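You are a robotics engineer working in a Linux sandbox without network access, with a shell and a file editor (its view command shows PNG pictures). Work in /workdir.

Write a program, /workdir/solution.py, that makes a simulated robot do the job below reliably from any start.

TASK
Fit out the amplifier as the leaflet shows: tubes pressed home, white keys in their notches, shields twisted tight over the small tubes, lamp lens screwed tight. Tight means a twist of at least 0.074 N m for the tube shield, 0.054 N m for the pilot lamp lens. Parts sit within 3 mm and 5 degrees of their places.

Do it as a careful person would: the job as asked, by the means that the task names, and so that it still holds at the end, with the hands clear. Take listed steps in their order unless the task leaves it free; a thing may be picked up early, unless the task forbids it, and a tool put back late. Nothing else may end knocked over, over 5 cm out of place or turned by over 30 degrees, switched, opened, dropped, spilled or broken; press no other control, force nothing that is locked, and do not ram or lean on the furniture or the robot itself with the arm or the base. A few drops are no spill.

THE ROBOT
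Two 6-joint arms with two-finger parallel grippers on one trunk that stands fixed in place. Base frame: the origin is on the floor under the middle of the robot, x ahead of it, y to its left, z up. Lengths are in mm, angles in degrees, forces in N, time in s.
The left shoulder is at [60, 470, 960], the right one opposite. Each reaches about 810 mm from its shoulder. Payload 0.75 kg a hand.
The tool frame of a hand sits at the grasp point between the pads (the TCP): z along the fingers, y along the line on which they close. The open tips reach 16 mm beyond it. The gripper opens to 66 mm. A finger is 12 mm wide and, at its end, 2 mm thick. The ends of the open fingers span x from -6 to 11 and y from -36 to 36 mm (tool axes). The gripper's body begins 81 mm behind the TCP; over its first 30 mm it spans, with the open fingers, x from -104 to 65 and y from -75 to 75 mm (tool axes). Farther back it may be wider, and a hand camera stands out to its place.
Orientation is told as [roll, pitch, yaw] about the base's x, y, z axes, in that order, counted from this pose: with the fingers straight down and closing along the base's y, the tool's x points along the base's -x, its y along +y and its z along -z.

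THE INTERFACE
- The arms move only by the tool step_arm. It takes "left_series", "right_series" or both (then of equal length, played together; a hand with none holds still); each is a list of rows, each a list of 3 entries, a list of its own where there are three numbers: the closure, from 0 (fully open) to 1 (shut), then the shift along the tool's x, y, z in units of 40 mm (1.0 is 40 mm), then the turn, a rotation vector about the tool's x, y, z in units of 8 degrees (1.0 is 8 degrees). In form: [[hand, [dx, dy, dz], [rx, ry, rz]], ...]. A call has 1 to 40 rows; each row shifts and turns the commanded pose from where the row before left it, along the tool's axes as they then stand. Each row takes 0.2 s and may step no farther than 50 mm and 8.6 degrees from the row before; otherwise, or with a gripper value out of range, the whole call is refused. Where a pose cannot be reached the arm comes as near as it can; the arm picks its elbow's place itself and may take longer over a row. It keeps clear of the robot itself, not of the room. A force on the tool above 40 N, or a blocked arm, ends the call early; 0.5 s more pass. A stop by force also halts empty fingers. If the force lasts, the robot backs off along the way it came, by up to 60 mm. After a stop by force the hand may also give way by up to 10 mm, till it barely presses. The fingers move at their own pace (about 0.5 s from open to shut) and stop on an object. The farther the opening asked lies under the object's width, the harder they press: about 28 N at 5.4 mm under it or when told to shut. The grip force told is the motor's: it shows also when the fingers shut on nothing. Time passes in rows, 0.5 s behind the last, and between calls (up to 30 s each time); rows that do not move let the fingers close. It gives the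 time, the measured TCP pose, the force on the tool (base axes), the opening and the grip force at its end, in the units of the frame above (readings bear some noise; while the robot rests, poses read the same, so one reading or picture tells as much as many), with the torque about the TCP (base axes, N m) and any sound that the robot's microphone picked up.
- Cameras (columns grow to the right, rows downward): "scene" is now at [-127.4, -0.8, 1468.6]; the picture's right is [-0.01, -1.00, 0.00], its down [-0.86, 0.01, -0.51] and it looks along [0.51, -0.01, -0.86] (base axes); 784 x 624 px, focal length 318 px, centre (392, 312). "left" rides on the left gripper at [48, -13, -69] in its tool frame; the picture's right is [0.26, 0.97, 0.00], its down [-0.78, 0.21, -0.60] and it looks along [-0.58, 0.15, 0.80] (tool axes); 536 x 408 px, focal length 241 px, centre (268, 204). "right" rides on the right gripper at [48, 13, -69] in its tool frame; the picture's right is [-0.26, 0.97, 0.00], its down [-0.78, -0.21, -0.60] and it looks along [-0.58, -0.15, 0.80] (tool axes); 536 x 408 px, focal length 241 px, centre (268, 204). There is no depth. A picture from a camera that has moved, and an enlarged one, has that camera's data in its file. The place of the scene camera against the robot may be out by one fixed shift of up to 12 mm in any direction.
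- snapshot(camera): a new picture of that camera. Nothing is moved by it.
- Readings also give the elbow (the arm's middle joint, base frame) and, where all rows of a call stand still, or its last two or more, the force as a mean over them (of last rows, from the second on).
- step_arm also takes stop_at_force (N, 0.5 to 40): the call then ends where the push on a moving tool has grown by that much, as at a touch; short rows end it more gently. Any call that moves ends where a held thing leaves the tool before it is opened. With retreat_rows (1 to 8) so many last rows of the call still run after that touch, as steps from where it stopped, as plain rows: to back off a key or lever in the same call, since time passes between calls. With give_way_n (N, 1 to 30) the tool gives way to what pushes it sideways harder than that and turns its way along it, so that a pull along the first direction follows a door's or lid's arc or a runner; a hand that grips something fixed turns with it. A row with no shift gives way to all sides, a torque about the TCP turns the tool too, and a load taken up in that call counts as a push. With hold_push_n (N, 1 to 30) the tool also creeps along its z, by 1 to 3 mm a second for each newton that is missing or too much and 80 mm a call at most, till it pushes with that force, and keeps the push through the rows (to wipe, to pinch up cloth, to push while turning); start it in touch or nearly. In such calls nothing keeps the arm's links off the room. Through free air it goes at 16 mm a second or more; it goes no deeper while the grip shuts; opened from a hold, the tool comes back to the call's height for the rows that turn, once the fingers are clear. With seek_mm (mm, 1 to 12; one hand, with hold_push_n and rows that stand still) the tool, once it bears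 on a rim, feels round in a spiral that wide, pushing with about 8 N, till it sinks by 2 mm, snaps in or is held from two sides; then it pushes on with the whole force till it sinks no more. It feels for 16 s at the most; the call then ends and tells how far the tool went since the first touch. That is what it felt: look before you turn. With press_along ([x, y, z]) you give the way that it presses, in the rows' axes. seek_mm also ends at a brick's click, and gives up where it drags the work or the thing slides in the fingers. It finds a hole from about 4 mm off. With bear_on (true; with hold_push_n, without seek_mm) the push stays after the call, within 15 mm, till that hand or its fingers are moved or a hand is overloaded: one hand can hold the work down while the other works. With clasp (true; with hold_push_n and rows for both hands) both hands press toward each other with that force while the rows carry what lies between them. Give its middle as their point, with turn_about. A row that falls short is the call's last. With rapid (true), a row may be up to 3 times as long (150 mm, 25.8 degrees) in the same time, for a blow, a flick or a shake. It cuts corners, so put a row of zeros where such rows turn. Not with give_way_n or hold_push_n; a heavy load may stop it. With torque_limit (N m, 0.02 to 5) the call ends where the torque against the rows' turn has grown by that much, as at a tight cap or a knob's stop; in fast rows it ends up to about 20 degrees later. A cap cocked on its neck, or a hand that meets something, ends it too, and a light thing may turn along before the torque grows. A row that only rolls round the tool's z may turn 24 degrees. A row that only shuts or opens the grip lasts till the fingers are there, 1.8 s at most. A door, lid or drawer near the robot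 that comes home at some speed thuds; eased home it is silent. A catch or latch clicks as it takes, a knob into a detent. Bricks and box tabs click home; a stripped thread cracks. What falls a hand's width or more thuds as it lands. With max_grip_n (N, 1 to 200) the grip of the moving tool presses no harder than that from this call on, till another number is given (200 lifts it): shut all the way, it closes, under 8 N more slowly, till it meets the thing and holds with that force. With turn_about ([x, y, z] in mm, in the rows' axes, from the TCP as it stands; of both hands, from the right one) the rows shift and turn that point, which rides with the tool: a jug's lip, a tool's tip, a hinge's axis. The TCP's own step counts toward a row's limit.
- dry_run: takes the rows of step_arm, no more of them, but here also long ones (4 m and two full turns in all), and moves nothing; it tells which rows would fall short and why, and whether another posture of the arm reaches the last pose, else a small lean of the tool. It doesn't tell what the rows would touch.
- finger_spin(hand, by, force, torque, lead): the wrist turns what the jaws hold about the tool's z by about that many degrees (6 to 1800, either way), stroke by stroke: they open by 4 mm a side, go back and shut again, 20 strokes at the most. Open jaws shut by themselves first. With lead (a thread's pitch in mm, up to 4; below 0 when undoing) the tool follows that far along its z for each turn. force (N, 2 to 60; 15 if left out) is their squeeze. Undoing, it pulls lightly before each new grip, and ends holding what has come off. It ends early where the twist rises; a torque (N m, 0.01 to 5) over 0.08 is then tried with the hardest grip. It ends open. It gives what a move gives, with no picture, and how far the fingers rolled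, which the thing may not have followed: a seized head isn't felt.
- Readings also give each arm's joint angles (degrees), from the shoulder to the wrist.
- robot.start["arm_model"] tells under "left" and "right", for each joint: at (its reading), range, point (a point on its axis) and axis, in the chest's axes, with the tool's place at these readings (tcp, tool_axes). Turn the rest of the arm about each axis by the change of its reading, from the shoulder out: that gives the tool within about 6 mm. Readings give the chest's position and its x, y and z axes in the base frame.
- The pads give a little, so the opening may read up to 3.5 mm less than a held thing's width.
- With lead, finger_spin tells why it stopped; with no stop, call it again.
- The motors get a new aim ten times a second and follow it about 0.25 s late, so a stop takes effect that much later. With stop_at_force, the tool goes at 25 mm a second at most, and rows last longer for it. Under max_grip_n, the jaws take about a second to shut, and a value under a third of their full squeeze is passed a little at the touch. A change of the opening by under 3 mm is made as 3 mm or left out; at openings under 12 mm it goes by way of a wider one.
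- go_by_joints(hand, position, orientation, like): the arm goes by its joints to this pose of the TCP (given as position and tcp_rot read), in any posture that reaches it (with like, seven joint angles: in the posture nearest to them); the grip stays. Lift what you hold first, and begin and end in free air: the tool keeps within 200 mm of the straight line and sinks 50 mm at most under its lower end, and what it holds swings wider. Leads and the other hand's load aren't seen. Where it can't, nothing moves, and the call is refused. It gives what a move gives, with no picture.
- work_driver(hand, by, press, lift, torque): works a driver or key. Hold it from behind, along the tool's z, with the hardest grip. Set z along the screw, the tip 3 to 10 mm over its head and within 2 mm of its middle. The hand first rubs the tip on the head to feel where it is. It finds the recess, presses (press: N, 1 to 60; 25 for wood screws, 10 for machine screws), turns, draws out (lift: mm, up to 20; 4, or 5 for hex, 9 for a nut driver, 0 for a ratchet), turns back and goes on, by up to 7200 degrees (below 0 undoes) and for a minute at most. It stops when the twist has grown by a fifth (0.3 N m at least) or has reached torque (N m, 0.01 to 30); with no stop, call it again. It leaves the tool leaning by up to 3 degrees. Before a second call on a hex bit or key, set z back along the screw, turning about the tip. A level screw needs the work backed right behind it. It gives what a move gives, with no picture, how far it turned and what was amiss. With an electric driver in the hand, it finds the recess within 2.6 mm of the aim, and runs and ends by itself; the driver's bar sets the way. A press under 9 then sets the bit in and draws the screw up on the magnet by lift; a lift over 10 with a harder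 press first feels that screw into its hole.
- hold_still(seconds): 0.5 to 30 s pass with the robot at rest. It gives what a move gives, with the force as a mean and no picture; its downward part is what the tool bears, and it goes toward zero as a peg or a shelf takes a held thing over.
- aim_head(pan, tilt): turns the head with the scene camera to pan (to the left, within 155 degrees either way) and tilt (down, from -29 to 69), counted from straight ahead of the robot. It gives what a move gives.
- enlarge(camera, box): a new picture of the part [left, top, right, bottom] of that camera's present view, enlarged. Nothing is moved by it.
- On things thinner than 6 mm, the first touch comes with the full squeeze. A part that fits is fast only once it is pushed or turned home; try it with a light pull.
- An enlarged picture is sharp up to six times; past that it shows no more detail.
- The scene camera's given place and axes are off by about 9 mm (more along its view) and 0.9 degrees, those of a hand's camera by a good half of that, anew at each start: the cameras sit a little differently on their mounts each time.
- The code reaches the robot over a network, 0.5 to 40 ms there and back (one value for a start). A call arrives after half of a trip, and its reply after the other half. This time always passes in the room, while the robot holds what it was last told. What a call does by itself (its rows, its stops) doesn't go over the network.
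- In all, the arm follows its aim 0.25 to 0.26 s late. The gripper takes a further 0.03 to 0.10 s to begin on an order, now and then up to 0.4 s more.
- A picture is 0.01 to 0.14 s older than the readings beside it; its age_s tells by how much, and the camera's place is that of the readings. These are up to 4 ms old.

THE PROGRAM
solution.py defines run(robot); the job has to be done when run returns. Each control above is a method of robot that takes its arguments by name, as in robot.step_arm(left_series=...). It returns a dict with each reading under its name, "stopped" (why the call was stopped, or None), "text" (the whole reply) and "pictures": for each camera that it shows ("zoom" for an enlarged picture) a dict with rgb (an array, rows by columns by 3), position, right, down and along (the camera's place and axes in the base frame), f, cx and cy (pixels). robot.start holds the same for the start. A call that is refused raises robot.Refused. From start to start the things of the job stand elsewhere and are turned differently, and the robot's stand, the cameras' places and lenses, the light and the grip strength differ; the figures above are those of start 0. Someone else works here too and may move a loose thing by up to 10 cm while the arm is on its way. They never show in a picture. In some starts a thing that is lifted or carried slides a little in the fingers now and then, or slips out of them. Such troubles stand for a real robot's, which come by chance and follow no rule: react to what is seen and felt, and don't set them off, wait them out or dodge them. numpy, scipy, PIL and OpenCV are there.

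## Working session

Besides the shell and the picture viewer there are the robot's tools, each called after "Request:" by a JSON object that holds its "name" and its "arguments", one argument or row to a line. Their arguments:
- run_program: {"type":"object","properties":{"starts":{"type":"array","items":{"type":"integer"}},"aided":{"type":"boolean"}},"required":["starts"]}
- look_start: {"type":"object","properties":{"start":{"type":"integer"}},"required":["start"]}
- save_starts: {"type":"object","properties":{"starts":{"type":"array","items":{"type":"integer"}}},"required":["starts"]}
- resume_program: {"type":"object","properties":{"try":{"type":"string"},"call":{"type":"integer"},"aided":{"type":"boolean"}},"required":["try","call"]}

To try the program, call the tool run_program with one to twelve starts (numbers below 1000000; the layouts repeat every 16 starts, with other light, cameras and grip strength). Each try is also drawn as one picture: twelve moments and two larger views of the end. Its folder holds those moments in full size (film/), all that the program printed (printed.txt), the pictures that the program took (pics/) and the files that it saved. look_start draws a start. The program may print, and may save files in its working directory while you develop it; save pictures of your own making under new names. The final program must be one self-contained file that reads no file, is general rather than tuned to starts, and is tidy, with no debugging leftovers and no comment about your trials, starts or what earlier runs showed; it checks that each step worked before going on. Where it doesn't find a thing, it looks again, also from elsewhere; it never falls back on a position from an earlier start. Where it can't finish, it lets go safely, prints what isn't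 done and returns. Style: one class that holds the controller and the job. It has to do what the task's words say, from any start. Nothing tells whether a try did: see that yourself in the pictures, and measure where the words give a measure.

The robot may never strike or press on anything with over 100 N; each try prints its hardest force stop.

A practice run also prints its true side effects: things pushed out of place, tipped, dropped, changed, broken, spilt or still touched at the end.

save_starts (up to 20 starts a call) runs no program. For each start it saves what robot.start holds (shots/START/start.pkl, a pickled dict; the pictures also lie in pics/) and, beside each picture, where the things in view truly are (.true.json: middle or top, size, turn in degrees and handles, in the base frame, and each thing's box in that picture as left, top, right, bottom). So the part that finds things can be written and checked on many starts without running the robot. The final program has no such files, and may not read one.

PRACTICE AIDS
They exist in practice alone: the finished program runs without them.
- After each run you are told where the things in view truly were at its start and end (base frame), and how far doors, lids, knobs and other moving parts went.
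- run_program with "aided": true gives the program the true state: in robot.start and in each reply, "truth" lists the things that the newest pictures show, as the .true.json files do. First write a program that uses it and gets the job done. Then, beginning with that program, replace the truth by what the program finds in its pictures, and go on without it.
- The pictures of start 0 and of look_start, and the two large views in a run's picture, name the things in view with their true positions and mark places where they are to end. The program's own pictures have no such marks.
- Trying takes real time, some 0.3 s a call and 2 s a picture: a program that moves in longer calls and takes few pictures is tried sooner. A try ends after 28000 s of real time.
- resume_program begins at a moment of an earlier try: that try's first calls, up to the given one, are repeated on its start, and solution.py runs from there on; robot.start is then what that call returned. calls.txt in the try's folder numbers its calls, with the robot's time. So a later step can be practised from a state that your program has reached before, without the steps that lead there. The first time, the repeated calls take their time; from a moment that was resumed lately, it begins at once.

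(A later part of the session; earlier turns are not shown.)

```bash
cd /workdir && cat plan.py
```

```text
from parts import *

# ---------------------------------------------------------------- room for the hand

MARGINS = (0, 1, 2, 3, 5, 8, 12)
CROWDING = np.array([np.inf, 40, 16, 8, 4, 1.5, 0.5, 0])  # cost by the number of margins that are kept
MAP_CORNER, MAP_SIZE = np.array([100, -800]), np.array([800, 1600])
HOVER = 70.0


def terrain(things):
    """For each margin, the height that a point must keep over every square millimetre of the table."""
    heights = np.full(MAP_SIZE, TABLE, np.float32)
    for points in (apply(thing.T, piece) for thing in things for piece in thing.kind.pieces):
        solid = hull(points)
        low, high = (np.clip(v[:2] - MAP_CORNER, 0, MAP_SIZE - 1).astype(int) for v in (points.min(0), points.max(0) + 1))
        cells = grid(*map(np.arange, low, high + 1)).astype(int)
        up = np.where(np.abs(solid[:, 2]) < 1e-4, 1e-4, solid[:, 2])
        z = -((cells + MAP_CORNER + 0.5) @ solid[:, :2].T + solid[:, 3]) / up
        top, bottom = z[:, up > 0].min(1), z[:, up < 0].max(1)
        np.maximum.at(heights, tuple(cells[top >= bottom].T), top[top >= bottom])
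    maps = []
    for margin, more in zip(MARGINS, np.diff(MARGINS, prepend=0)):
        heights = cv2.dilate(heights, cv2.getStructuringElement(cv2.MORPH_ELLIPSE, (2 * int(more) + 1,) * 2))
        maps.append(heights + 0.5 + margin / 4)
    return maps


def room(maps, poses, points):
    """How many of the margins the points keep at each pose; they keep them all the way up from there, too."""
    kept = np.zeros(len(poses), int)
    for first in range(0, len(poses), 500):
        at = apply(poses[first:first + 500], points)
        cells = np.clip(at[..., :2] - MAP_CORNER, 0, MAP_SIZE - 1).astype(int) @ [MAP_SIZE[1], 1]
        free = np.arange(len(at))
        for heights in maps:
            free = free[(at[free, :, 2] > heights.ravel()[cells[free]]).all(1)]
            kept[first + free] += 1
    return kept


def crust(*spans):
    """Points on the faces of a box, with an allowance."""
    axes = [np.linspace(a - 5, b + 5, int((b - a + 10) / 19) + 2) for a, b in spans]
    points = grid(*axes)
    return points[((points == points.min(0)) | (points == points.max(0))).any(1)]


BODY = np.vstack([crust((-25, 25), (-75, 75), (-108, -81)), crust((-45, 12), (-30, 30), (-150, -100)),
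                  crust((38, 60), (-23, 23), (-98, -76)), crust((-104, -70), (-30, 30), (-140, -102)),
                  crust((-122, -115), (-30, 30), (-130, -120))] + [ring(45, z) for z in np.arange(-245, -150, 18)])


def hand_points(width):
    z = np.array([16, 13, 9, 4, -2, -9, -16, -24, -33, -42, -51, -61, -71, -81])
    back, front, inner, outer = (np.interp(-z, (-16, 24, 50, 81), v) for v in
                                 ((-5.5, -18, -28, -38), (5.5, 13, 19, 25), (0, 3.5, 5, 5), (2.2, 19, 29, 29)))
    finger = np.vstack([np.c_[x, y + width / 2, z] for x in (back, (back + front) / 2, front) for y in (inner, outer)])
    return np.vstack([finger, finger * [1, -1, 1], BODY])


def strain(q):
    """Cost of a posture: it grows toward the joints' limits and toward a straight wrist."""
    spare, bend = np.minimum(q - JOINT_LOW, JOINT_HIGH - q).min(-1), q[..., 4]
    return np.where((spare > 2) & (bend > 10), np.interp(spare, (2, 6, 14), (8, 2, 0)) + np.interp(bend, (10, 20, 35), (8, 2, 0)), np.inf)


def reach_costs(arm, poses, rise=HOVER):
    """Cost of coming straight down to each pose."""
    low, high = (true_joints(arm.side, T, arm.error) for T in (poses, raised(poses, rise)))
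    return np.where(np.abs(high - low).max(-1) < 50, np.maximum(strain(low), strain(high) / 2), np.inf)


def pose_costs(arm, maps, poses, width, usable=True):
    costs = np.where(usable, reach_costs(arm, poses), np.inf)
    usable = np.isfinite(costs)
    costs[usable] += CROWDING[room(maps, poses[usable], hand_points(width))]
    return costs


# ---------------------------------------------------------------- grasps

AZIMUTHS = np.arange(0, 360, 10)
REGRASP = 12.0
CRADLE = 1.3  # opening of fingertips that rest on top of a lying part, in radii
SLACKS = ((14, 0), (9, 2), (5, 6))  # how much wider than the part the fingers open, and the cost of that


def grasp_table(heights, depths):
    """Hand poses in a part's frame, by shape of grasp and azimuth, and the cost of each shape; the best values come first."""
    index = grid(range(len(heights)), range(len(depths)), range(0, 101, 10), (0, 180))
    height, depth = np.take(heights, index[:, 0].astype(int)), np.take(depths, index[:, 1].astype(int))
    tilt, roll = index[:, 2:].T
    poses = pointing(np.outer(height, UP)[:, None], AZIMUTHS, tilt[:, None], roll[:, None]) @ shift(0, 0, -depth[:, None])
    eyes = apply(poses[:, 0], [(48, 0, -69)])[:, 0]
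    endwise = np.interp(angle_between(unit(eyes - np.outer(height, UP)), UP), (10, 35), (7, 0)) + (roll == 180)
    foot = inv(poses[:, 0])[:, :3, 3] - (48, 0, -69)
    cut_off = np.interp(np.degrees(np.arctan2(foot[:, 0], foot[:, 2])), (-4, 10), (0, 4))
    return poses, (index[:, 0] + 2 * index[:, 1] + np.interp(tilt, (50, 70, 100), (0, 1, 5)) + endwise + cut_off)[:, None]


for _kind, _heights, _depths in ((POWER, (45, 53, 37, 61), (6, 12)), (RECTIFIER, (42, 35, 50), (6, 12)),
                                 (SMALL, (29, 20, 35, 9), (9, 12.5)), (SHIELD, (42, 51, 30, 18, 8), (7, 12)),
                                 (LENS, (7, 9), (11.5, 13))):
    _kind.grasps, _kind.grasp_costs = grasp_table(_heights, _depths)
    _kind.cradles = [35] if _kind.keyed else [0.45 * _kind.top]


def opening(kind, slack):
    return 2 * kind.radius + slack


def plan_transfer(arms, maps, part, seat, spot):
    """The best next move of a part: onto its seat, or else to the spot, where it is set down for a better grasp."""
    kind, count = part.kind, len(AZIMUTHS)
    under = 0 if upright(part.T) else heading(-part.T[2, :3])
    G = turn(2, under) @ kind.grasps
    above = np.abs(wrapped(AZIMUTHS)) <= (180 if upright(part.T) else 40)
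    skew = 0 if upright(part.T) else np.abs(wrapped(AZIMUTHS)) / 10
    standing = shift(*spot, TABLE - kind.low)
    beds = shift(*spot, TABLE + kind.girth) @ lying(kind, np.arange(0, 360, 30))
    level = kind.grasps[:, 0]
    tables = []
    for arm in arms:
        takes = np.array([pose_costs(arm, maps, part.T @ G, opening(kind, slack), above) + extra for slack, extra in SLACKS])
        tables.append(Bag(arm=arm, take=takes.min(0) + kind.grasp_costs + skew, slack=takes.argmin(0),
                          put=pose_costs(arm, maps, seat @ G, opening(kind, 8)),
                          stand=pose_costs(arm, maps, standing @ G, opening(kind, 14)),
                          lay=pose_costs(arm, maps, beds[:, None] @ level, opening(kind, 14))))
    turned = (np.arange(count) + np.arange(count)[:, None]) % count  # [spin, azimuth]
    if kind.keyed:
        from_standing = np.min([(t.stand[:, turned] + (t.put + kind.grasp_costs)[:, None]).min((0, 2)) for t in tables], 0)
        from_standing = np.minimum(from_standing, from_standing.min() + REGRASP)
    else:
        from_standing = np.full(count, min((t.stand.min(1) + (t.put + kind.grasp_costs).min(1)).min() for t in tables))
    from_lying = np.min([(t.lay + np.minimum((t.stand + kind.grasp_costs).min(1) + REGRASP + from_standing.min(),
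                                             np.inf if kind.keyed else (t.put + kind.grasp_costs).min(1))).min(1) for t in tables], 0)
    moves = []

    def offer(table, costs, goals, final):
        shape, goal, azimuth = np.unravel_index(np.argmin(costs), costs.shape)
        moves.append(Bag(cost=costs.min(), arm=table.arm, grasp=G[shape, azimuth], goal=goals[goal], final=final,
                         slack=SLACKS[table.slack[shape, azimuth]][0], first=table.take[shape, azimuth]))

    spins = turn(2, AZIMUTHS)
    for t in tables:
        take = t.take[:, None]
        if not kind.keyed:
            offer(t, take + t.put[:, turned], seat @ spins, True)
        elif part.key_seen:
            offer(t, take + t.put[:, None], [seat], True)
        offer(t, take + t.stand[:, turned] + REGRASP + from_standing[:, None], standing @ spins, False)
        if not upright(part.T):
            offer(t, take + (t.lay.T + REGRASP + from_lying)[..., None] + 4 * skew, beds @ turn(2, -under), False)
    return min(moves, key=lambda move: move.cost)


def plan_drag(arms, maps, part):
    """The best way to drag a lying part, cradled between the fingertips, to where the fingers have room beside it."""
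    kind, centre = part.kind, middle(part.kind, part.T)
    frame = part.T @ turn(2, heading(-part.T[2, :3]))
    ways = np.array([length * ring(1, 0, n=24) for length in (12, 20, 30, 45, 60, 80, 105, 130)]).reshape(-1, 3)
    along = np.linspace(0, 1, 9)[1:]
    core = np.vstack([ring(kind.radius - 3, z) for z in np.linspace(2, kind.top - 4, 9)] + [ring(3, kind.low + 3)])
    core = apply(raised(part.T, 2), core)
    ways = ways[[room(maps[:1], shift(*np.outer(along, way).T), core).all() for way in ways]]
    cradles = [frame @ pointing(UP * height, lean, tilt, 180) @ shift(0, 0, -16 - 0.7 * kind.radius / np.cos(np.radians(tilt - 90)))
               for height in kind.cradles for lean in (0, -15, 15, -30, 30) for tilt in (90, 70, 110, 50, 130)]
    ease = np.tile(np.add.outer([0, 2, 2, 6, 6], [0, 1, 1, 4, 4]).ravel(), len(kind.cradles))
    grasps = kind.grasps[::2, 0] @ np.eye(4)
    moves = []
    for arm in arms if len(ways) else ():
        start = pose_costs(arm, maps, np.array(cradles), CRADLE * kind.radius) + ease
        after = pose_costs(arm, maps, shift(*ways.T)[:, None] @ frame @ grasps, opening(kind, 14)) + kind.grasp_costs[::2, 0]
        after = np.sort(after, 1)[:, :6].mean(1) + np.linalg.norm(ways, axis=1) / 25 + 3 * np.abs(unit(ways) @ part.T[:3, 2])
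        for i in np.argsort(start)[:8]:
            for j in np.argsort(after)[:8]:
                swept = pose_costs(arm, maps, shift(*np.outer(along, ways[j]).T) @ cradles[i], CRADLE * kind.radius).max()
                moves.append(Bag(cost=max(start[i], swept + ease[i]) + after[j], arm=arm, start=cradles[i], way=ways[j]))
    return min(moves, key=lambda move: move.cost, default=Bag(cost=np.inf))


def plan_twist(arms, maps, part):
    """The hand poses of the best clockwise stroke round a part on its seat."""
    kind, best = part.kind, Bag(cost=np.inf)
    poses = part.T @ kind.grasps
    for arm in arms:
        costs = pose_costs(arm, maps, poses, opening(kind, 10))
        q = true_joints(arm.side, poses, arm.error)
        costs[np.abs(q - np.roll(q, 1, 1)).max(-1) > 30] = np.inf
        worst = costs
        for length in range(1, 13):
            worst = np.maximum(worst, np.roll(costs, length, 1))
            total = worst + kind.grasp_costs + 40 / length
            shape, first = np.unravel_index(np.argmin(total), total.shape)
            if total.min() < best.cost:
                best = Bag(cost=total.min(), arm=arm, stroke=part.T @ turn(2, -np.arange(0, 10 * length + 1, 5)) @ kind.grasps[shape, first])
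    return best


def plan_view(arm, maps, target, solids, q, earlier=(), distance=110):
    """Joint angles for a clear, steep view of the target that differs from the earlier ones (camera places)."""
    azimuth, tilt, roll = grid(range(0, 360, 15), range(0, 70, 15), (0, 180)).T
    poses = pointing(target, azimuth, tilt, roll) @ shift(0, 0, -distance)
    eyes, joints = (poses @ arm.mount)[:, :3, 3], true_joints(arm.side, poses, arm.error)
    costs = strain(joints) / 2 + np.abs(joints - q).max(-1) / 60 + np.abs(angle_between(unit(eyes - target), UP) - 27) / 5
    costs += 3 * CROWDING[room(maps, raised(poses, -25), hand_points(66))]
    costs += 30 * np.array([hidden(target + ring(22, 0), eye, solids).mean() for eye in eyes])
    for eye in earlier:
        costs += np.interp(angle_between(unit(eyes - target), unit(eye - target)), (0, 45), (25, 0))
    return joints[np.argmin(costs)] if np.isfinite(costs).any() else None


def plan_way(arm, maps, points, start, goal):
    """Ways by the joints from start to goal, lifted at the shoulder by more or less; the best first."""
    ways = []
    for lift in (0, 5, 10, 16, 24, 34, 45):
        corners = np.array([start, start, goal, goal]) - np.outer([0, lift, lift, 0], np.eye(6)[1])
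        if within_limits(corners[1:3]).all() or not lift:
            poses = true_pose(arm.side, np.vstack([np.linspace(a, b, n) for a, b, n in zip(corners, corners[1:], (15, 70, 15))]), arm.error)
            away = np.min([np.linalg.norm(gap(poses, end) * [1, 1, 1, 2, 2, 2], axis=1) for end in poses[[0, -1]]], 0)
            kept = room(maps, raised(poses, -np.minimum(away / 3, 35)), points)
            if kept.min() >= min(kept[0], kept[-1], 4):
                ways.append((CROWDING[kept.clip(1)].max() + lift / 50, corners[1:] if lift else corners[3:]))
    return [way for _, way in sorted(ways, key=lambda w: w[0])]
```

```bash
cd /workdir && sed -n 1,420p job.py
```

```text
from plan import *

# ---------------------------------------------------------------- the job

STEPS = ([(POWER, "left power tube", (*OCTAL[0], 11.8)), (POWER, "right power tube", (*OCTAL[1], 11.8)),
          (RECTIFIER, "rectifier tube", (*OCTAL[2], 11.8))]
         + [(SMALL, f"small tube {i + 1}", (*at, 9.2)) for i, at in enumerate(PREAMP)]
         + [(SHIELD, f"tube shield {i + 1}", (*at, 2.1)) for i, at in enumerate(PREAMP)]
         + [(LENS, "pilot lamp lens", (*PILOT, 3.75))])
STILL = [0, 0, 0]


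class Trouble(Exception):
    """A step did not work as planned."""


class Job:
    """Fits the tubes, the shields and the lamp lens to the amplifier."""

    def __init__(self, robot):
        self.robot, self.now, self.sounds = robot, dict(robot.start), []
        self.arms = [self.new_arm(side) for side in SIDES]
        self.amplifier, self.scene_eye = None, None
        self.slabs, self.loose, self.fitted, self.hints, self.done = [], [], [], [], []

    @staticmethod
    def new_arm(side):
        s = SIDES[side]
        camera = camera_pose([48, -13 * s, -69], [0.26 * s, 0.97, 0], [-0.78, 0.21 * s, -0.6], [-0.58, 0.15 * s, 0.8])
        return Bag(side=side, mount=inv(FINGERS_IN_TOOL) @ camera, optics=None, error=np.zeros(18), doubt=np.diag(ERROR_SIZES),
                   drift=np.eye(4), leads=np.zeros((2, 6)), sights=[], aim=None, closure=0.0, parked=False, part=None, grasp=None)

    # ------------------------------------------------------------ readings

    def call(self, name, **arguments):
        reply = getattr(self.robot, name)(**arguments)
        self.now.update(reply)
        self.sounds.append(str(reply.get("heard")))
        return reply

    def heard(self, sound, since):
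        return any(sound in heard for heard in self.sounds[since:])

    def tool(self, arm):
        read = Rotation.from_euler("xyz", self.now[arm.side + "_tcp_rot"], degrees=True).as_matrix()
        return pose(read @ TOOL_DOWN[:3, :3], self.now[arm.side + "_position"])

    def joints(self, arm):
        """The joint angles, made finer by the reading of the tool's pose."""
        q, weight = np.delete(self.now[arm.side + "_joint angles"], 2), np.repeat([1, 3], 3)
        J = jacobian(arm.side, q) * weight[:, None]
        return q + np.linalg.solve(J.T @ J + 9 * np.eye(6), J.T @ (gap(forward(arm.side, q), self.tool(arm)) * weight))

    def hand(self, arm):
        return arm.drift @ true_pose(arm.side, self.joints(arm), arm.error)

    def width(self, arm):
        return self.now[arm.side + "_width"]

    def things(self, but=None):
        return [t for t in [self.amplifier, *self.slabs, *self.loose, *self.fitted] if t is not None and t is not but]

    def solids(self, but=None):
        return [solid for t in self.things(but) for solid in placed(t.T, t.kind.solids)]

    # ------------------------------------------------------------ motion

    def swing(self, arm, goal):
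        """Goes straight by the joints, in pieces that the robot accepts."""
        start = self.joints(arm)
        for q in np.linspace(start, goal, int(np.abs(goal - start).max() / 55) + 2)[1:]:
            q = q + play(arm.side, q)[0]
            T = forward(arm.side, q)
            angles = Rotation.from_matrix((T @ TOOL_DOWN)[:3, :3]).as_euler("xyz", degrees=True)
            reply = self.call("go_by_joints", hand=arm.side, position=T[:3, 3].tolist(), orientation=angles.tolist(),
                              like=np.insert(q, 2, 0).tolist())
            arm.aim, arm.drift, arm.parked = T, np.eye(4), False
            if reply["stopped"]:
                arm.aim = self.tool(arm)
                raise Trouble("the arm was stopped on its way")
            self.check_hold(arm)

    def travel(self, arm, goal):
        """Takes the arm to the joint angles, clear of all that is known, after parking the other arm."""
        for other in self.arms:
            if other is not arm and other.aim is not None:
                self.park(other)
        points = hand_points(self.width(arm))
        if arm.part:
            points = np.vstack([points, apply(inv(arm.grasp), np.vstack(arm.part.kind.pieces))])
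        maps = terrain(self.things(arm.part))
        for attempt in range(3):
            ways = plan_way(arm, maps, points, self.joints(arm), goal)
            try:
                for corner in ways[attempt]:
                    self.swing(arm, corner)
                self.call("hold_still", seconds=0.5)
                return
            except (IndexError, self.robot.Refused):
                continue
        raise Trouble("no free way for the arm")

    def park(self, arm):
        if not arm.parked:
            arm.parked = True
            self.travel(arm, inverse(arm.side, pointing([300, 720 * SIDES[arm.side], 1020], 0, 0)))
            arm.parked = True

    def send(self, arm, aims, **options):
        """Steps the commanded pose through the joint angles; tells whether the robot stopped the move."""
        rows = []
        for T in forward(arm.side, np.array(aims)):
            step = gap(arm.aim, T)
            n = int(max(np.linalg.norm(step[:3]) / 48, np.linalg.norm(step[3:]) / 8.3)) + 1
            for i in range(n):
                R = moved(arm.aim, step * i / n)[:3, :3]
                rows.append([arm.closure, (step[:3] @ R / n / 40).tolist(), (step[3:] @ R / n / 8).tolist()])
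            arm.aim = T
        for first in range(0, len(rows), 40):
            stopped = self.call("step_arm", **{arm.side + "_series": rows[first:first + 40]}, **options)["stopped"]
            if stopped:
                arm.aim = self.tool(arm)
                break
        self.check_hold(arm)
        return stopped

    def follow(self, arm, poses, push=0, free=True, **options):
        """Leads the hand through the poses, allowing for weight and friction; with push (N) it ends pressing down.

        What a joint falls short by in free air is added to its lead for the next move in that direction."""
        q, aims = self.joints(arm), []
        for T in poses:
            target = true_joints(arm.side, inv(arm.drift) @ T, arm.error)
            sag, friction = play(arm.side, target)
            rest = target + sag - np.degrees(np.degrees(jacobian(arm.side, target)[2]) / 1000 * push / STIFFNESS)
            moving = np.clip(np.outer([1, -1], target - q) / 0.01, 0, 1)
            aims.append(rest + np.sum(moving * (np.outer([1, -1], friction) + arm.leads), 0))
            q = target
        stopped = self.send(arm, aims + [aims[-1]] + [rest] * (not push), **options)
        if free and not (push or stopped):
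            arm.leads = np.clip(arm.leads + (moving > 0.99) * (q - self.joints(arm)) * [0.5, 0.5, 0.25, 0, 0, 0], -0.5, 0.5)
        return stopped

    def glide(self, arm, goal, pace=20, **options):
        start = self.hand(arm)
        step = gap(start, goal)
        n = int(max(np.linalg.norm(step[:3]), 4 * np.linalg.norm(step[3:])) / pace) + 1
        return self.follow(arm, moved(start, np.outer(np.arange(1, n + 1) / n, step)), **options)

    def settle(self, arm, goal, within=0.8, point=None):
        """Glides to the pose until the readings put the point (in the hand's frame) that near, seen from above."""
        point = np.zeros(3) if point is None else point
        for _ in range(6):
            miss = apply(self.hand(arm), point) - apply(goal, point)
            if np.linalg.norm(miss * [1, 1, 0.5]) < within:
                break
            self.glide(arm, goal)

    def rise(self, arm, height=HOVER):
        self.glide(arm, raised(self.hand(arm), height), 15)

    def hover(self, arm, T):
        """Brings the hand to rest over the pose, high enough to be clear of the things around."""
        heights = [h for h in (HOVER, 100, 135, 170) if h == HOVER or np.isfinite(reach_costs(arm, T, h))]
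        points = hand_points(self.width(arm))
        if arm.part:
            points = np.vstack([points, apply(inv(arm.grasp), np.vstack(arm.part.kind.pieces))])
        kept = room(terrain(self.things(arm.part)), raised(T, np.array(heights) - 5), points)
        self.travel(arm, true_joints(arm.side, raised(T, heights[np.argmax(kept)]), arm.error))

    def set_fingers(self, arm, width, force=200):
        arm.closure = float(np.clip(1 - width / 66, 0, 1))
        self.call("step_arm", **{arm.side + "_series": [[arm.closure, STILL, STILL]] * 2}, max_grip_n=force)

    def release(self, arm, slack):
        """Opens the fingers and leaves the part where the hand has it."""
        part, arm.part = arm.part, None
        part.T = self.hand(arm) @ inv(arm.grasp)
        self.set_fingers(arm, opening(part.kind, slack))

    def check_hold(self, arm):
        if arm.part and self.width(arm) < opening(arm.part.kind, -6):
            part, arm.part = arm.part, None
            part.T = self.hand(arm) @ inv(arm.grasp)
            self.forget(part)
            raise Trouble(f"the {part.kind.name} slipped out of the fingers")

    # ------------------------------------------------------------ looking

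    def picture(self, arm, at=None, zoom=1):
        """A picture from the hand's camera, enlarged round a point if one is given."""
        if at is None:
            picture = self.call("snapshot", camera=arm.side)["pictures"][arm.side]
            arm.optics = picture["f"], np.array([picture["cx"], picture["cy"]]), np.array(np.shape(picture["rgb"])[1::-1])
            return picture
        f, centre, size = arm.optics
        half = size / zoom / 2
        uv = np.clip(pixels(Bag(eye=self.hand(arm) @ arm.mount, f=f, centre=centre), at), half, size - half)
        box = np.r_[np.maximum(uv - half, 0), np.minimum(uv + half, size)]
        return self.call("enlarge", camera=arm.side, box=box.tolist())["pictures"]["zoom"]

    def look(self, arm, at=None, zoom=1, but=None):
        """A view in which the fingers and all known things but one are marked as hiding what is behind them."""
        T = self.hand(arm)
        return make_view(self.picture(arm, at, zoom), T @ arm.mount, placed(T, finger_solids(self.width(arm))) + self.solids(but))

    def learn(self, arm, view, q):
        """Fits the amplifier in a view taken at the joint angles, and from that the arm's errors."""
        T = true_pose(arm.side, q, arm.error)
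        J = np.array([gap(T, true_pose(arm.side, q, arm.error + 0.01 * e)) for e in arm.doubt.T]).T / 0.01
        spread = np.linalg.cholesky(J @ J.T + np.diag([1, 1, 1, 0.3, 0.3, 0.3]) ** 2)
        view.eye = T @ arm.mount
        found = fit([view], AMPLIFIER, self.amplifier.T, spread, T[:3, 3])
        if found.match < 0.4 or found.count < 120:
            return None
        seen = self.amplifier.T @ inv(found.T) @ T
        arm.sights.append((q, seen))
        Q, S = map(np.array, zip(*arm.sights))
        solved = least_squares(lambda e: np.r_[(gap(true_pose(arm.side, Q, e), S) / np.repeat([0.4, 0.15], 3)).ravel(),
                                               e / ERROR_SIZES], arm.error)
        arm.error, arm.doubt = solved.x, np.linalg.cholesky(np.linalg.inv(solved.jac.T @ solved.jac))
        return seen

    def calibrate(self, arm):
        """Learns where the camera sits on the hand, and how the arm departs from its readings, from views of the amplifier."""
        target = apply(self.amplifier.T, [-20, 30 * SIDES[arm.side], 0])
        outward = unit((target - shoulder(arm.side)) * [1, 1, 0])
        shots = []
        self.set_fingers(arm, 66)
        for swivel, tilt, roll, height in ((0, 15, 0, 150), (-20, 30, 90, 150), (35, 45, 180, 140), (-35, 45, 180, 140), (-50, 55, 180, 170)):
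            places = target + height * UP - np.outer(np.arange(0, 300, 20), outward)
            q = true_joints(arm.side, pointing(places, heading(outward) + swivel * SIDES[arm.side], tilt, roll), arm.error)
            self.travel(arm, q[np.isfinite(strain(q)) & (q[:, 2] > 35)][0])
            shots.append((make_view(self.picture(arm), arm.mount), self.joints(arm)))
        fingers = fit([view for view, _ in shots], finger_model(66), np.eye(4), np.diag([4, 4, 4, 0.4, 0.4, 0.4]), arm.mount[:3, 3])
        arm.mount = inv(fingers.T) @ arm.mount
        for view, q in shots + shots:
            if not any(q is known for known, _ in arm.sights):
                view.blocked = placed(true_pose(arm.side, q, arm.error), finger_solids(66))
                self.learn(arm, view, q)
        if len(arm.sights) < 4:
            raise Trouble(f"the {arm.side} hand's camera does not see the amplifier well")

    def survey(self):
        """An enlarged view of the table from the head, with both arms out of the way."""
        for arm in self.arms:
            self.park(arm)
        self.call("aim_head", pan=0, tilt=49)
        whole = self.call("snapshot", camera="scene")["pictures"]["scene"]
        size, u, v = np.array(np.shape(whole["rgb"])[1::-1]) // 5, int(whole["cx"]), int(whole["cy"])
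        corners = [(u + i * size[0], v - size[1] // 2 + 3) for i in (-2, -1, 0, 1)]
        picture = mosaic([self.call("enlarge", camera="scene", box=np.r_[c, c + size].tolist())["pictures"]["zoom"] for c in corners])
        view = make_view(picture, camera_pose(**picture))
        T = find_amplifier(view)
        if T is None:
            raise Trouble("the amplifier is not in sight")
        if self.amplifier is None:
            self.amplifier = Bag(kind=AMPLIFIER, T=T)
        view.eye = self.amplifier.T @ inv(T) @ view.eye
        view.blocked = placed(self.amplifier.T, AMPLIFIER.solids)
        if not self.slabs:
            self.slabs = [Bag(kind=kind, T=find_slab(view, kind).T) for kind in (HOLDER, BOARD)]
        view.blocked = self.solids()
        return view

    def close_view(self, arm, target, earlier, but=None):
        q = plan_view(arm, terrain(self.things()), target, self.solids(but), self.joints(arm), [v.eye[:3, 3] for v in earlier])
        if q is None:
            raise Trouble("a place is out of the cameras' reach")
        self.travel(arm, q)
        return self.look(arm, target, 1.8, but)

    def inspect(self, place, kinds):
        """Looks closely at a place from two sides; adds the part that is there, if it is one of the kinds."""
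        arm = min(self.arms, key=lambda arm: np.linalg.norm(place - shoulder(arm.side)))
        self.set_fingers(arm, 66)
        views = []
        for _ in range(2):
            views.append(self.close_view(arm, place, views))
        part = identify(views, kinds, place, self.slabs, TABLE)
        if part is None or part.match < 0.3:
            return None
        part.key_seen, part.failures = False, 0
        if part.kind.keyed and upright(part.T):
            T, evidence = find_key(views, part.T)
            part.T, part.key_seen = T, evidence > 10
        self.loose.append(part)
        return part

    def missing(self, kinds):
        have = [part.kind for part in self.loose + self.fitted]
        wanted = [kind for kind, _, _ in STEPS if kind in kinds]
        return [kind for kind in kinds for _ in range(wanted.count(kind) - have.count(kind))]

    def forget(self, part):
        self.loose.remove(part)
        self.hints.append(middle(part.kind, part.T))

    def places_to_look(self, kinds):
        """Where missing parts may be: where they last were, then what the head sees, then what the hands see."""
        while self.hints:
            yield self.hints.pop()
        area = grid(np.arange(240, self.amplifier.T[0, 3] + 110, 3), np.arange(-660, 660, 3))
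        yield from promising_places(self.survey(), self.missing(kinds), area, self.slabs, TABLE)

    def search(self, kinds):
        """Finds all loose parts of the kinds."""
        for place in self.places_to_look(kinds) if self.missing(kinds) else ():
            if all(np.linalg.norm(place - middle(part.kind, part.T)) > 18 for part in self.loose):
                self.inspect(place, self.missing(kinds))
            if not self.missing(kinds):
                break

    # ------------------------------------------------------------ handling

    def follow_part(self, arm, part, spread):
        """Checks from the hand that the part is still there, and corrects its place."""
        centre = middle(part.kind, part.T)
        view = self.look(arm, centre, 1.5, part)
        found = fit([view], part.kind, part.T, steps(part.T, (spread, spread, 0.5), 1), centre, (0, 1, 2, 3))
        if found.count > 60:
            if found.match < 0.25:
                self.forget(part)
                raise Trouble(f"the {part.kind.name} is no longer where it was")
            part.T = found.T

    def take(self, part, move):
        arm = move.arm
        self.set_fingers(arm, opening(part.kind, move.slack))
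        self.hover(arm, part.T @ move.grasp)
        self.follow_part(arm, part, 3)
        self.glide(arm, raised(part.T @ move.grasp, 24))
        self.follow_part(arm, part, 1.5)
        T = part.T @ move.grasp
        self.settle(arm, raised(T, 22), 1.0)
        self.glide(arm, T, 5, free=False, stop_at_force=22)
        if gap(T, self.hand(arm))[2] > 1.5:
            self.glide(arm, T, 5, free=False, stop_at_force=22)
        if gap(T, self.hand(arm))[2] > 3:
            part.failures += 1
            raise Trouble(f"the fingers did not get down beside the {part.kind.name}")
        self.set_fingers(arm, 0)
        grasp = inv(part.T) @ self.hand(arm)
        across = apply(inv(grasp), [0, 0, move.grasp[2, 3]])[1]
        arm.part, arm.grasp = part, grasp @ shift(0, across, 0)
        self.rise(arm)

    def see_hold(self, arm, view):
        """Measures how the part sits in the fingers."""
        H, part = self.hand(arm), arm.part
        T = H @ inv(arm.grasp)
        for size in (0.3,):
            spread = np.zeros((6, 5))
            spread[:3, :3], spread[3:, 3], spread[3:, 4] = H[:3, :3] * [1.5 * size, 0.4, 1.5 * size], H[:3, 1] * size, np.cross(H[:3, 1], T[:3, 2])
            found = fit([view], part.kind, T, spread, H[:3, 3])
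            if found.match > 0.4:
                break
        T = found.T
        if part.key_seen:
            key = fit([view], KEY, T, steps(T, 0.2, 0, 3), levels=(1, 2, 3, 3), samples=48)
            T = key.T if key.match > 0.3 and key.count > 15 else T
        arm.grasp = inv(T) @ H

    def align(self, arm, goal):
        """Measures the part in the hand, and the hand over the amplifier, in one picture."""
        part = arm.part
        view = self.look(arm, goal[:3, 3], 1.2, part)
        self.see_hold(arm, view)
        H, q = self.hand(arm), self.joints(arm)
        view.blocked = (placed(H, finger_solids(self.width(arm))) + placed(H @ inv(arm.grasp), part.kind.solids)
                        + [solid for other in self.fitted for solid in placed(other.T, other.kind.solids)])
        seen = self.learn(arm, view, q)
        if seen is not None:
            arm.drift = seen @ inv(true_pose(arm.side, q, arm.error))

    def set_down(self, arm, goal):
        part = arm.part
        self.hover(arm, goal @ arm.grasp)
        self.see_hold(arm, self.look(arm, but=part))
        T = goal @ arm.grasp
        self.glide(arm, raised(T, 8))
        self.glide(arm, raised(T, -1.5), 3, free=False)
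        self.release(arm, 14)
        self.rise(arm)
        self.forget(part)

    def drag(self, part, move):
        arm = move.arm
        self.set_fingers(arm, CRADLE * part.kind.radius)
        cradle = inv(part.T) @ move.start
        self.hover(arm, move.start)
        self.follow_part(arm, part, 3)
        self.glide(arm, raised(part.T @ cradle, 14))
        self.follow_part(arm, part, 1.5)
        T = part.T @ cradle
        self.settle(arm, raised(T, 8), 1.0)
        self.follow(arm, raised(T, np.array([5, 2, 0, -1])), push=4)
        T = self.hand(arm)
        self.follow(arm, shift(*np.linspace(0 * move.way, move.way, int(np.linalg.norm(move.way) / 4) + 2)[1:].T) @ T, push=6)
        self.rise(arm)
        part.T = shift(*move.way) @ part.T
        self.forget(part)

    def insert(self, arm, goal):
        part = arm.part
        lead = {SHIELD: 57, LENS: 10}.get(part.kind, -part.kind.low)
        self.hover(arm, goal @ arm.grasp)
        self.align(arm, goal)
        self.glide(arm, raised(goal @ arm.grasp, lead + 6))
        self.align(arm, goal)
        self.settle(arm, raised(goal @ arm.grasp, lead + 3), 0.7, inv(arm.grasp)[:3, 3])
        since = len(self.sounds)
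        self.glide(arm, goal @ arm.grasp, 3, free=False)
        for push in (8, 16, 24, 32):
            self.follow(arm, [raised(self.hand(arm), -1)], push=push)
            if self.heard("snap", since):
                break
        self.glide(arm, self.hand(arm), free=False)
        self.release(arm, 9)
        self.rise(arm)
```

```bash
cd /workdir && sed -n 420,470p job.py; echo ------; cat hooks.py; echo ------; cat solution.py; echo -----; cat m.py; ls runs | tail -8; ls shots
```

```text
        self.rise(arm)
        self.loose.remove(part)
        part.T = goal
        self.fitted.append(part)

    def advance(self, kind, seat):
        """Makes the best next move toward filling the seat; tells whether it is filled."""
        self.search([POWER, RECTIFIER, SMALL] if kind.low else [SHIELD, LENS])
        spot = min(self.amplifier.T[0, 3] - 190, 370), 0
        options = []
        for part in self.loose:
            if part.kind is kind:
                maps = terrain(self.things(part))
                options.append((plan_transfer(self.arms, maps, part, seat, spot), part, maps))
        if not options:
            raise Trouble(f"no {kind.name} is in sight")
        move, part, maps = min(options, key=lambda option: option[0].cost)
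        if not upright(part.T) and move.first > 12:
            drag = plan_drag(self.arms, maps, part)
            if drag.cost < move.first + 12:
                self.drag(part, drag)
                return False
        if not np.isfinite(move.cost):
            raise Trouble(f"no way to grasp the {kind.name}")
        self.take(part, move)
        if move.final:
            self.insert(move.arm, move.goal)
        else:
            self.set_down(move.arm, move.goal)
        return move.final

    def prepare(self):
        self.survey()
        for arm in self.arms:
            self.calibrate(arm)

    def run(self):
        self.prepare()
        for kind, name, place in STEPS:
            while not self.advance(kind, self.amplifier.T @ shift(*place)):
                pass
            self.done.append(name)


def run(robot):
    Job(robot).run()
------
"""Development harness: logging, pictures with overlays, state for resumes."""
import sys; sys.path.insert(0,'/workdir')
import pickle, time, os, io
import job, geo, parts, plan
from job import *
np.set_printoptions(precision=1,suppress=True,linewidth=220)
KINDS={k.name:k for k in (POWER,RECTIFIER,SMALL,SHIELD,LENS,HOLDER,BOARD,AMPLIFIER)}
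class P(pickle.Pickler):
    def persistent_id(s,o): return o.name if isinstance(o,Bag) and KINDS.get(getattr(o,'name',None)) is o else None
class U(pickle.Unpickler):
    def persistent_load(s,n): return KINDS[n]
def dump(o,f):
    with open(f,'wb') as h: P(h).dump(o)
def load(f): return U(open(f,'rb')).load()
def overlay(v,model,T,im=None,col=(0,255,0)):
    if im is None: im=(255*(np.asarray(v.rgb)[...,::-1]/255.)**.75).astype(np.uint8).copy()
    for u in pixels(v,apply(T,visible_marks(v,model,T)[0][:,:3])): cv2.circle(im,(int(round(u[0])),int(round(u[1]))),1,col,-1)
    return im
def raw(v): return dict(rgb=np.asarray(v.rgb),f=v.f,cx=v.centre[0]+.5,cy=v.centre[1]+.5,eye=v.eye,blocked=v.blocked)
def cooked(d): return make_view(d,d['eye'],d['blocked'])
class Dev(Job):
    n=0; k=0; verbose=1
    def say(s,*a): print(f'[{s.n}]',*a,flush=True)
    def call(s,name,**kw):
        try: r=super().call(name,**kw)
        except s.robot.Refused as e: s.say('REFUSED',name,str(e)[:200]); raise
        finally: s.n+=1
        if r.get('stopped'): s.say('  stop:',name,str(r['stopped'])[:110])
        if r.get('heard'): s.say('  heard:',r['heard'])
        return r
    def keep(s,tag=''):
        dump({k:v for k,v in vars(s).items() if k not in("robot","now") and not callable(v)},f'state_{s.n}.pkl'); s.say('STATE',tag)
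    def restore(s,f): vars(s).update(load(f))
    def shot(s,tag,im): s.k+=1; cv2.imwrite(f'o{s.n:04d}_{tag}.jpg',im)
    def force(s,arm): return f"F{np.array(s.now[arm.side+'_wrist_force'])} M{s.now[arm.side+'_wrist_torque']} w{s.width(arm)} g{s.now[arm.side+'_gripper_force']}"
    def advance(s,kind,seat):
        s.keep('advance '+kind.name+f' t={s.now["t"]:.0f} cpu={time.process_time():.0f}'); return super().advance(kind,seat)
    def learn(s,arm,view,q):
        T=true_pose(arm.side,q,arm.error); n=len(FITS); seen=super().learn(arm,view,q); f=FITS[n]
        if s.verbose>1 or seen is None or arm.part: s.say('  learn',arm.side,f'm{f.match:.2f} n{f.count:.0f}',None if seen is None else gap(T,seen))
        if arm.part: s.shot('align',overlay(view,AMPLIFIER,f.T,s.held,(255,255,0)))
        return seen
    def see_hold(s,arm,view):
        G=arm.grasp; H=s.hand(arm); n=len(FITS); super().see_hold(arm,view)
        s.say('  hold',' '.join(f'm{f.match:.2f}/{f.count:.0f}' for f in FITS[n:]),gap(np.eye(4),G@inv(arm.grasp)),s.truth(arm.part.kind,H@inv(arm.grasp)))
        s.held=overlay(view,arm.part.kind,H@inv(arm.grasp)); dump((raw(view),arm.part.kind,H,G),f'hold_{s.n}.pkl')
        if arm.part.key_seen: overlay(view,KEY,H@inv(arm.grasp),s.held,(0,0,255))
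        s.shot('hold',s.held)
    def follow_part(s,arm,part,spread):
        T=part.T; n=len(FITS)
        try: super().follow_part(arm,part,spread)
        finally:
            f=FITS[n]; s.say('  follow',f'm{f.match:.2f}/{f.count:.0f}',middle(part.kind,f.T)-middle(part.kind,T),s.truth(part.kind,f.T)); s.shot('follow',overlay(f.views[0],part.kind,f.T))
    def inspect(s,place,kinds):
        part=super().inspect(place,kinds); views,found=LAST
        dump(([raw(v) for v in views],kinds,place,s.slabs),f'inspect_{s.n}.pkl')
        s.say('inspect',place.round(),*((found.kind.name,f'm{found.match:.2f} {found.merit:.0f}',middle(found.kind,found.T),f'tilt{angle_between(found.T[:3,2],UP):.0f}') if found else ()),'' if part else 'REJECT',*(['key',round(heading(-part.T[:3,0])),part.key_seen] if part and part.kind.keyed and upright(part.T) else []),s.truth(part.kind,part.T) if part else '')
        ims=[overlay(v,found.kind,found.T) if found else np.asarray(v.rgb)[...,::-1] for v in views]
        if part and part.key_seen: [overlay(v,KEY,part.T,im,(0,0,255)) for v,im in zip(views,ims)]
        s.shot('inspect',np.hstack([cv2.resize(im,(536,408)) for im in ims])); return part
    def take(s,part,m):
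        s.say('take',part.kind.name,m.arm.side,f'cost {m.first:.0f}/{m.cost:.0f} beta{angle_between(m.grasp[:3,2],-UP):.0f} cam{"^" if m.grasp[2,0]>0 else "v"} slack{m.slack} ->', 'seat' if m.final else 'stand' if upright(m.goal) else 'lie')
        super().take(part,m); s.say('  took',s.force(m.arm),gap(m.grasp,m.arm.grasp))
    def drag(s,part,m):
        s.say('drag',part.kind.name,m.arm.side,f'cost {m.cost:.0f}',m.way,'from',middle(part.kind,part.T)); super().drag(part,m)
    def insert(s,arm,goal):
        s.goal=goal; s.keep('insert'); super().insert(arm,goal); s.goal=None
    goal=None
    def send(s,arm,aims,**kw): s.aims=aims; return super().send(arm,aims,**kw)
    def truth(s,kind,T):
        ts=[t for t in s.now.get('truth') or [] if kind.name.split()[0] in t['name'] and 'board' not in t['name']]; c=[t for t in s.now.get('truth') or [] if 'chassis' in t['name']]
        if c: s.M=s.amplifier.T@inv(shift(*c[0]['centre'][:2],TABLE+DECK)@turn(2,c[0]['yaw']+90)@shift(6,0,0)); s.dyaw=heading(s.M[:3,0])
        if not ts or s.M is None: return ''
        t=min(ts,key=lambda t:np.linalg.norm(apply(s.M,t['centre'])-middle(kind,T)))
        return f"| true-est {apply(s.M,t['centre'])-middle(kind,T)} tilt {t['tilt']}/{angle_between(T[:3,2],UP):.0f}"+(f" key{wrapped(t['yaw']+90+s.dyaw-heading(T[:3,0])):.0f}" if kind.keyed and upright(T) else '')
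    M=None
    def follow(s,arm,poses,push=0,**kw):
        q0=s.joints(arm); L=arm.leads.copy(); r=super().follow(arm,poses,push,**kw); q=s.joints(arm)
        tg=[true_joints(arm.side,inv(arm.drift)@T,arm.error) for T in poses[-2:]]
        with open('moves.pkl','ab') as h: pickle.dump(dict(n=s.n,side=arm.side,q0=q0,tg=tg,q=q,L=L,aims=s.aims,push=push,free=kw.get('free',True),stop=r,held=bool(arm.part),miss=gap(poses[-1],s.hand(arm)),F=s.now[arm.side+'_wrist_force'],M=s.now[arm.side+'_wrist_torque']),h)
        if s.goal is not None and arm.part and gap(s.goal,s.hand(arm)@inv(arm.grasp))[2]<20: s.verbose and s.say(f'   p{push}',gap(s.goal,s.hand(arm)@inv(arm.grasp)),s.force(arm))
        return r
FITS=[]; LAST=[None,None]
_fit=geo.fit
def fit(views,*a,**k):
    f=_fit(views,*a,**k); f.views=views; FITS.append(f)
    for g in FITS[-12:-6]: g.views=None
    return f
job.fit=fit
_identify=parts.identify
def identify(views,*a):
    r=_identify(views,*a); LAST[:]=views,r; return r
job.identify=identify
def moves(f):
    out=[]
    with open(f,'rb') as h:
        while True:
            try: out.append(pickle.load(h))
            except EOFError: return out
def brief(r): return ' / '.join(l for l in r['text'].split('\n') if not any(k in l for k in('left_','right_','chest','head pan','joint','truth')))[:500]
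def true_of(j,kind,T):
    j.call('snapshot',camera='scene'); return j.truth(kind,T)
def resume(robot,f):
    j=Dev(robot); j.restore('/workdir/runs/'+f); return j
def end(): print('\n'*40)
------
import sys; sys.path.insert(0,'/workdir')
from hooks import *
def run(robot):
    j=resume(robot,'027_start25/state_542.pkl'); A=j.arms[0]; stroke=load('/workdir/runs/027_start25/stroke.pkl')
    j.set_fingers(A,0,16); aim0=A.aim
    print(robot.dry_run(left_series=[[1,STILL,STILL]])['text'][:400]); print(robot.dry_run(left_series=[[1,[0,0,-50],STILL]])['text'][:600]); print('aim',A.aim[:3,3],'tool',j.tool(A)[:3,3])
    j.follow(A,stroke[1:],free=False,torque_limit=0.1); print(j.now['stopped']); print('aim',A.aim[:3,3],'row aim',forward('left',j.aims[19])[:3,3])
    print(robot.dry_run(left_series=[[1,[0,0,-50],STILL]])['text'][:600])
    H=j.hand(A); j.set_fingers(A,36); print('opened',gap(H,j.hand(A))); j.call('hold_still',seconds=1); print('later',gap(H,j.hand(A)))
    j.glide(A,raised(H,3)); print('glide',gap(raised(H,3),j.hand(A)))
    j.swing(A,true_joints('left',H,A.error)); print('swing',gap(H,j.hand(A))); j.glide(A,raised(H,3)); print('glide',gap(raised(H,3),j.hand(A)))
    j.rise(A)
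    j.hints=[]; j.loose=[p for p in j.loose if p.T[1,3]<0]; j.search=lambda k:None
    j.insert=lambda arm,goal: (setattr(j,'goal',goal),j.keep('lens in hand'))
    j.advance(LENS,j.amplifier.T@shift(*STEPS[-1][2]))
    end()
-----
import sys,cv2,glob,numpy as np
# usage: m.py cols width patterns...
cols,w=int(sys.argv[1]),int(sys.argv[2]); fs=[f for p in sys.argv[3:] for f in sorted(glob.glob(p))]
ims=[]
for f in fs:
    im=cv2.imread(f); im=cv2.resize(im,(w,int(im.shape[0]*w/im.shape[1])),interpolation=cv2.INTER_AREA); cv2.putText(im,f.split('/')[-1][:14],(3,14),0,.45,(0,255,255),1); ims.append(im)
h=max(i.shape[0] for i in ims); ims=[np.pad(i,((0,h-i.shape[0]),(0,0),(0,0))) for i in ims]; ims+=[ims[0]*0]*(-len(ims)%cols)
cv2.imwrite('/workdir/tmp/m.png',np.vstack([np.hstack(ims[i:i+cols]) for i in range(0,len(ims),cols)]))
021_start28
022_start28
023_start25
024_start25
025_start25
026_start25
027_start25
028_start25
0
1
10
11
12
13
14
15
2
3
4
5
6
7
8
9
```

View /workdir/start0/pics/000_scene.png

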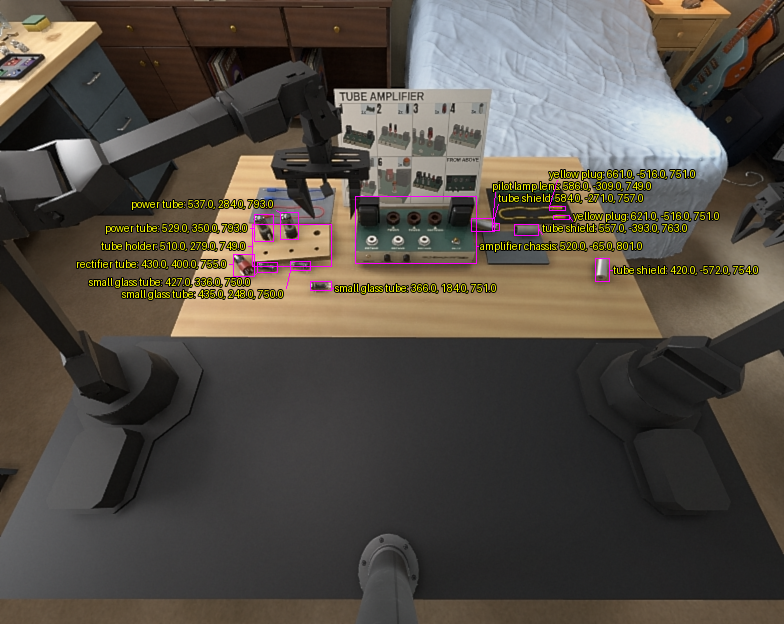

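```bash
cd /workdir && sed -i 's/\[0,0,-50\]/[0,0,-37]/g' solution.py && cat solution.py | head -8
```

```text
import sys; sys.path.insert(0,'/workdir')
from hooks import *
def run(robot):
    j=resume(robot,'027_start25/state_542.pkl'); A=j.arms[0]; stroke=load('/workdir/runs/027_start25/stroke.pkl')
    j.set_fingers(A,0,16); aim0=A.aim
    print(robot.dry_run(left_series=[[1,STILL,STILL]])['text'][:400]); print(robot.dry_run(left_series=[[1,[0,0,-37],STILL]])['text'][:600]); print('aim',A.aim[:3,3],'tool',j.tool(A)[:3,3])
    j.follow(A,stroke[1:],free=False,torque_limit=0.1); print(j.now['stopped']); print('aim',A.aim[:3,3],'row aim',forward('left',j.aims[19])[:3,3])
    print(robot.dry_run(left_series=[[1,[0,0,-37],STILL]])['text'][:600])
```

Request:
{"name": "resume_program", "arguments": {
  "try": "027_start25",
  "call": 542,
  "aided": true
}}

```text
start 25: the program ran to its end; ended at 682 s after 26 calls; force stops 0; side effects: amp jewel is still touched; picture: runs/029_start25/film.png
truly, at the start (base frame, mm): amplifier chassis middle [520.0, -15.0, 801.0], turned -90.0 degrees; power tube middle [524.0, 380.0, 793.0], turned -48.0 degrees; power tube middle [527.0, 313.0, 793.0], turned -143.0 degrees; rectifier tube middle [530.0, 241.0, 787.0], turned -63.0 degrees; small glass tube middle [390.0, 288.0, 750.0], turned -23.0 degrees; small glass tube middle [468.0, 309.0, 779.0], turned -88.0 degrees; small glass tube middle [418.0, 412.0, 750.0], turned 79.0 degrees; tube shield middle [591.0, -253.0, 753.0], turned -15.0 degrees; tube shield middle [478.0, -283.0, 763.0], turned 79.0 degrees; tube shield middle [443.0, -355.0, 762.0], turned -57.0 degrees; pilot lamp lens middle [487.0, -374.0, 758.0], turned 33.0 degrees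; tube holder middle [500.0, 310.0, 749.0], turned -88.0 degrees; shield board middle [505.0, -305.0, 744.0], turned -90.0 degrees
truly, at the end (base frame, mm): amplifier chassis middle [520.0, -15.0, 801.0], turned -90.0 degrees; power tube middle [556.0, -15.0, 841.0], turned -91.0 degrees; power tube middle [556.0, 43.0, 841.0], turned -90.0 degrees; rectifier tube middle [556.0, -73.0, 835.0], turned -90.0 degrees; small glass tube middle [480.0, 30.0, 824.0], turned -15.0 degrees; small glass tube middle [480.0, 100.0, 824.0], turned -88.0 degrees; small glass tube middle [480.0, -40.0, 824.0], turned -159.0 degrees; tube shield middle [591.0, -253.0, 753.0], turned -15.0 degrees; tube shield middle [478.0, -283.0, 763.0], turned 79.0 degrees; tube shield middle [480.0, 100.0, 827.0], turned 134.0 degrees; pilot lamp lens middle [487.0, -375.0, 827.0], turned 32.0 degrees; shield board middle [505.0, -305.0, 744.0], turned -90.0 degrees; yellow patch lead middle [641.0, -360.0, 748.0]; yellow plug middle [661.0, -466.0, 751.0], turned 0.0 degrees; black cable mat middle [680.0, -385.0, 742.0], turned -90.0 degrees; green plug middle [699.0, -466.0, 751.0], turned 0.0 degrees
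every row is in reach
left hand would fall short: row 1 (row 1: the arm is stretched; short by 1294.0 mm and 0.0 degrees; no clear posture reaches the last pose from here)
aim [487.8  93.2 865.4] tool [483.8  96.5 848.4]
[544]   stop: step_arm stopped in row 21 (left hand): the torque grew by the amount asked; the commanded pose is now the measured one
stopped in row 21 (left hand): the torque grew by the amount asked; the commanded pose is now the measured one
aim [481.2  94.5 842.2] row aim [484.6  92.8 851.3]
left hand would fall short: row 1 (row 1: the arm is stretched; short by 1202.0 mm and 0.0 degrees; no clear posture reaches the last pose from here)
opened [-0.2  0.2 -0.1  0.  -0.   0.3]
later [-0.2  0.3 -0.   0.   0.   0.4]
glide [ 3.3 -2.2 14.4 -1.1 -1.2  0.3]
swing [ 3.3 -1.5 13.8 -0.9 -1.1  0.2]
glide [-1.3 -0.1 -1.1  0.2  0.2 -0. ]
[550] STATE advance lens t=663 cpu=0
[550] take lens right cost 2/2 beta10 camv slack14 -> seat
[560]   follow m0.57/133 [-0.2 -0.2 -0. ] | true-est [ 0.1 -0.2  1.1] tilt 0/12
[562]   follow m0.46/134 [-0.8 -0.1  0.4] | true-est [ 0.8 -0.1  0.7] tilt 0/12
[565]   took F[-0.8 -0.8 -0.1] M[-0.03, 0.13, 0.02] w17.4 g32.8 [ 0.3  0.  -1.3  0.   0.1 -0.1]
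[565] STATE lens in hand
```

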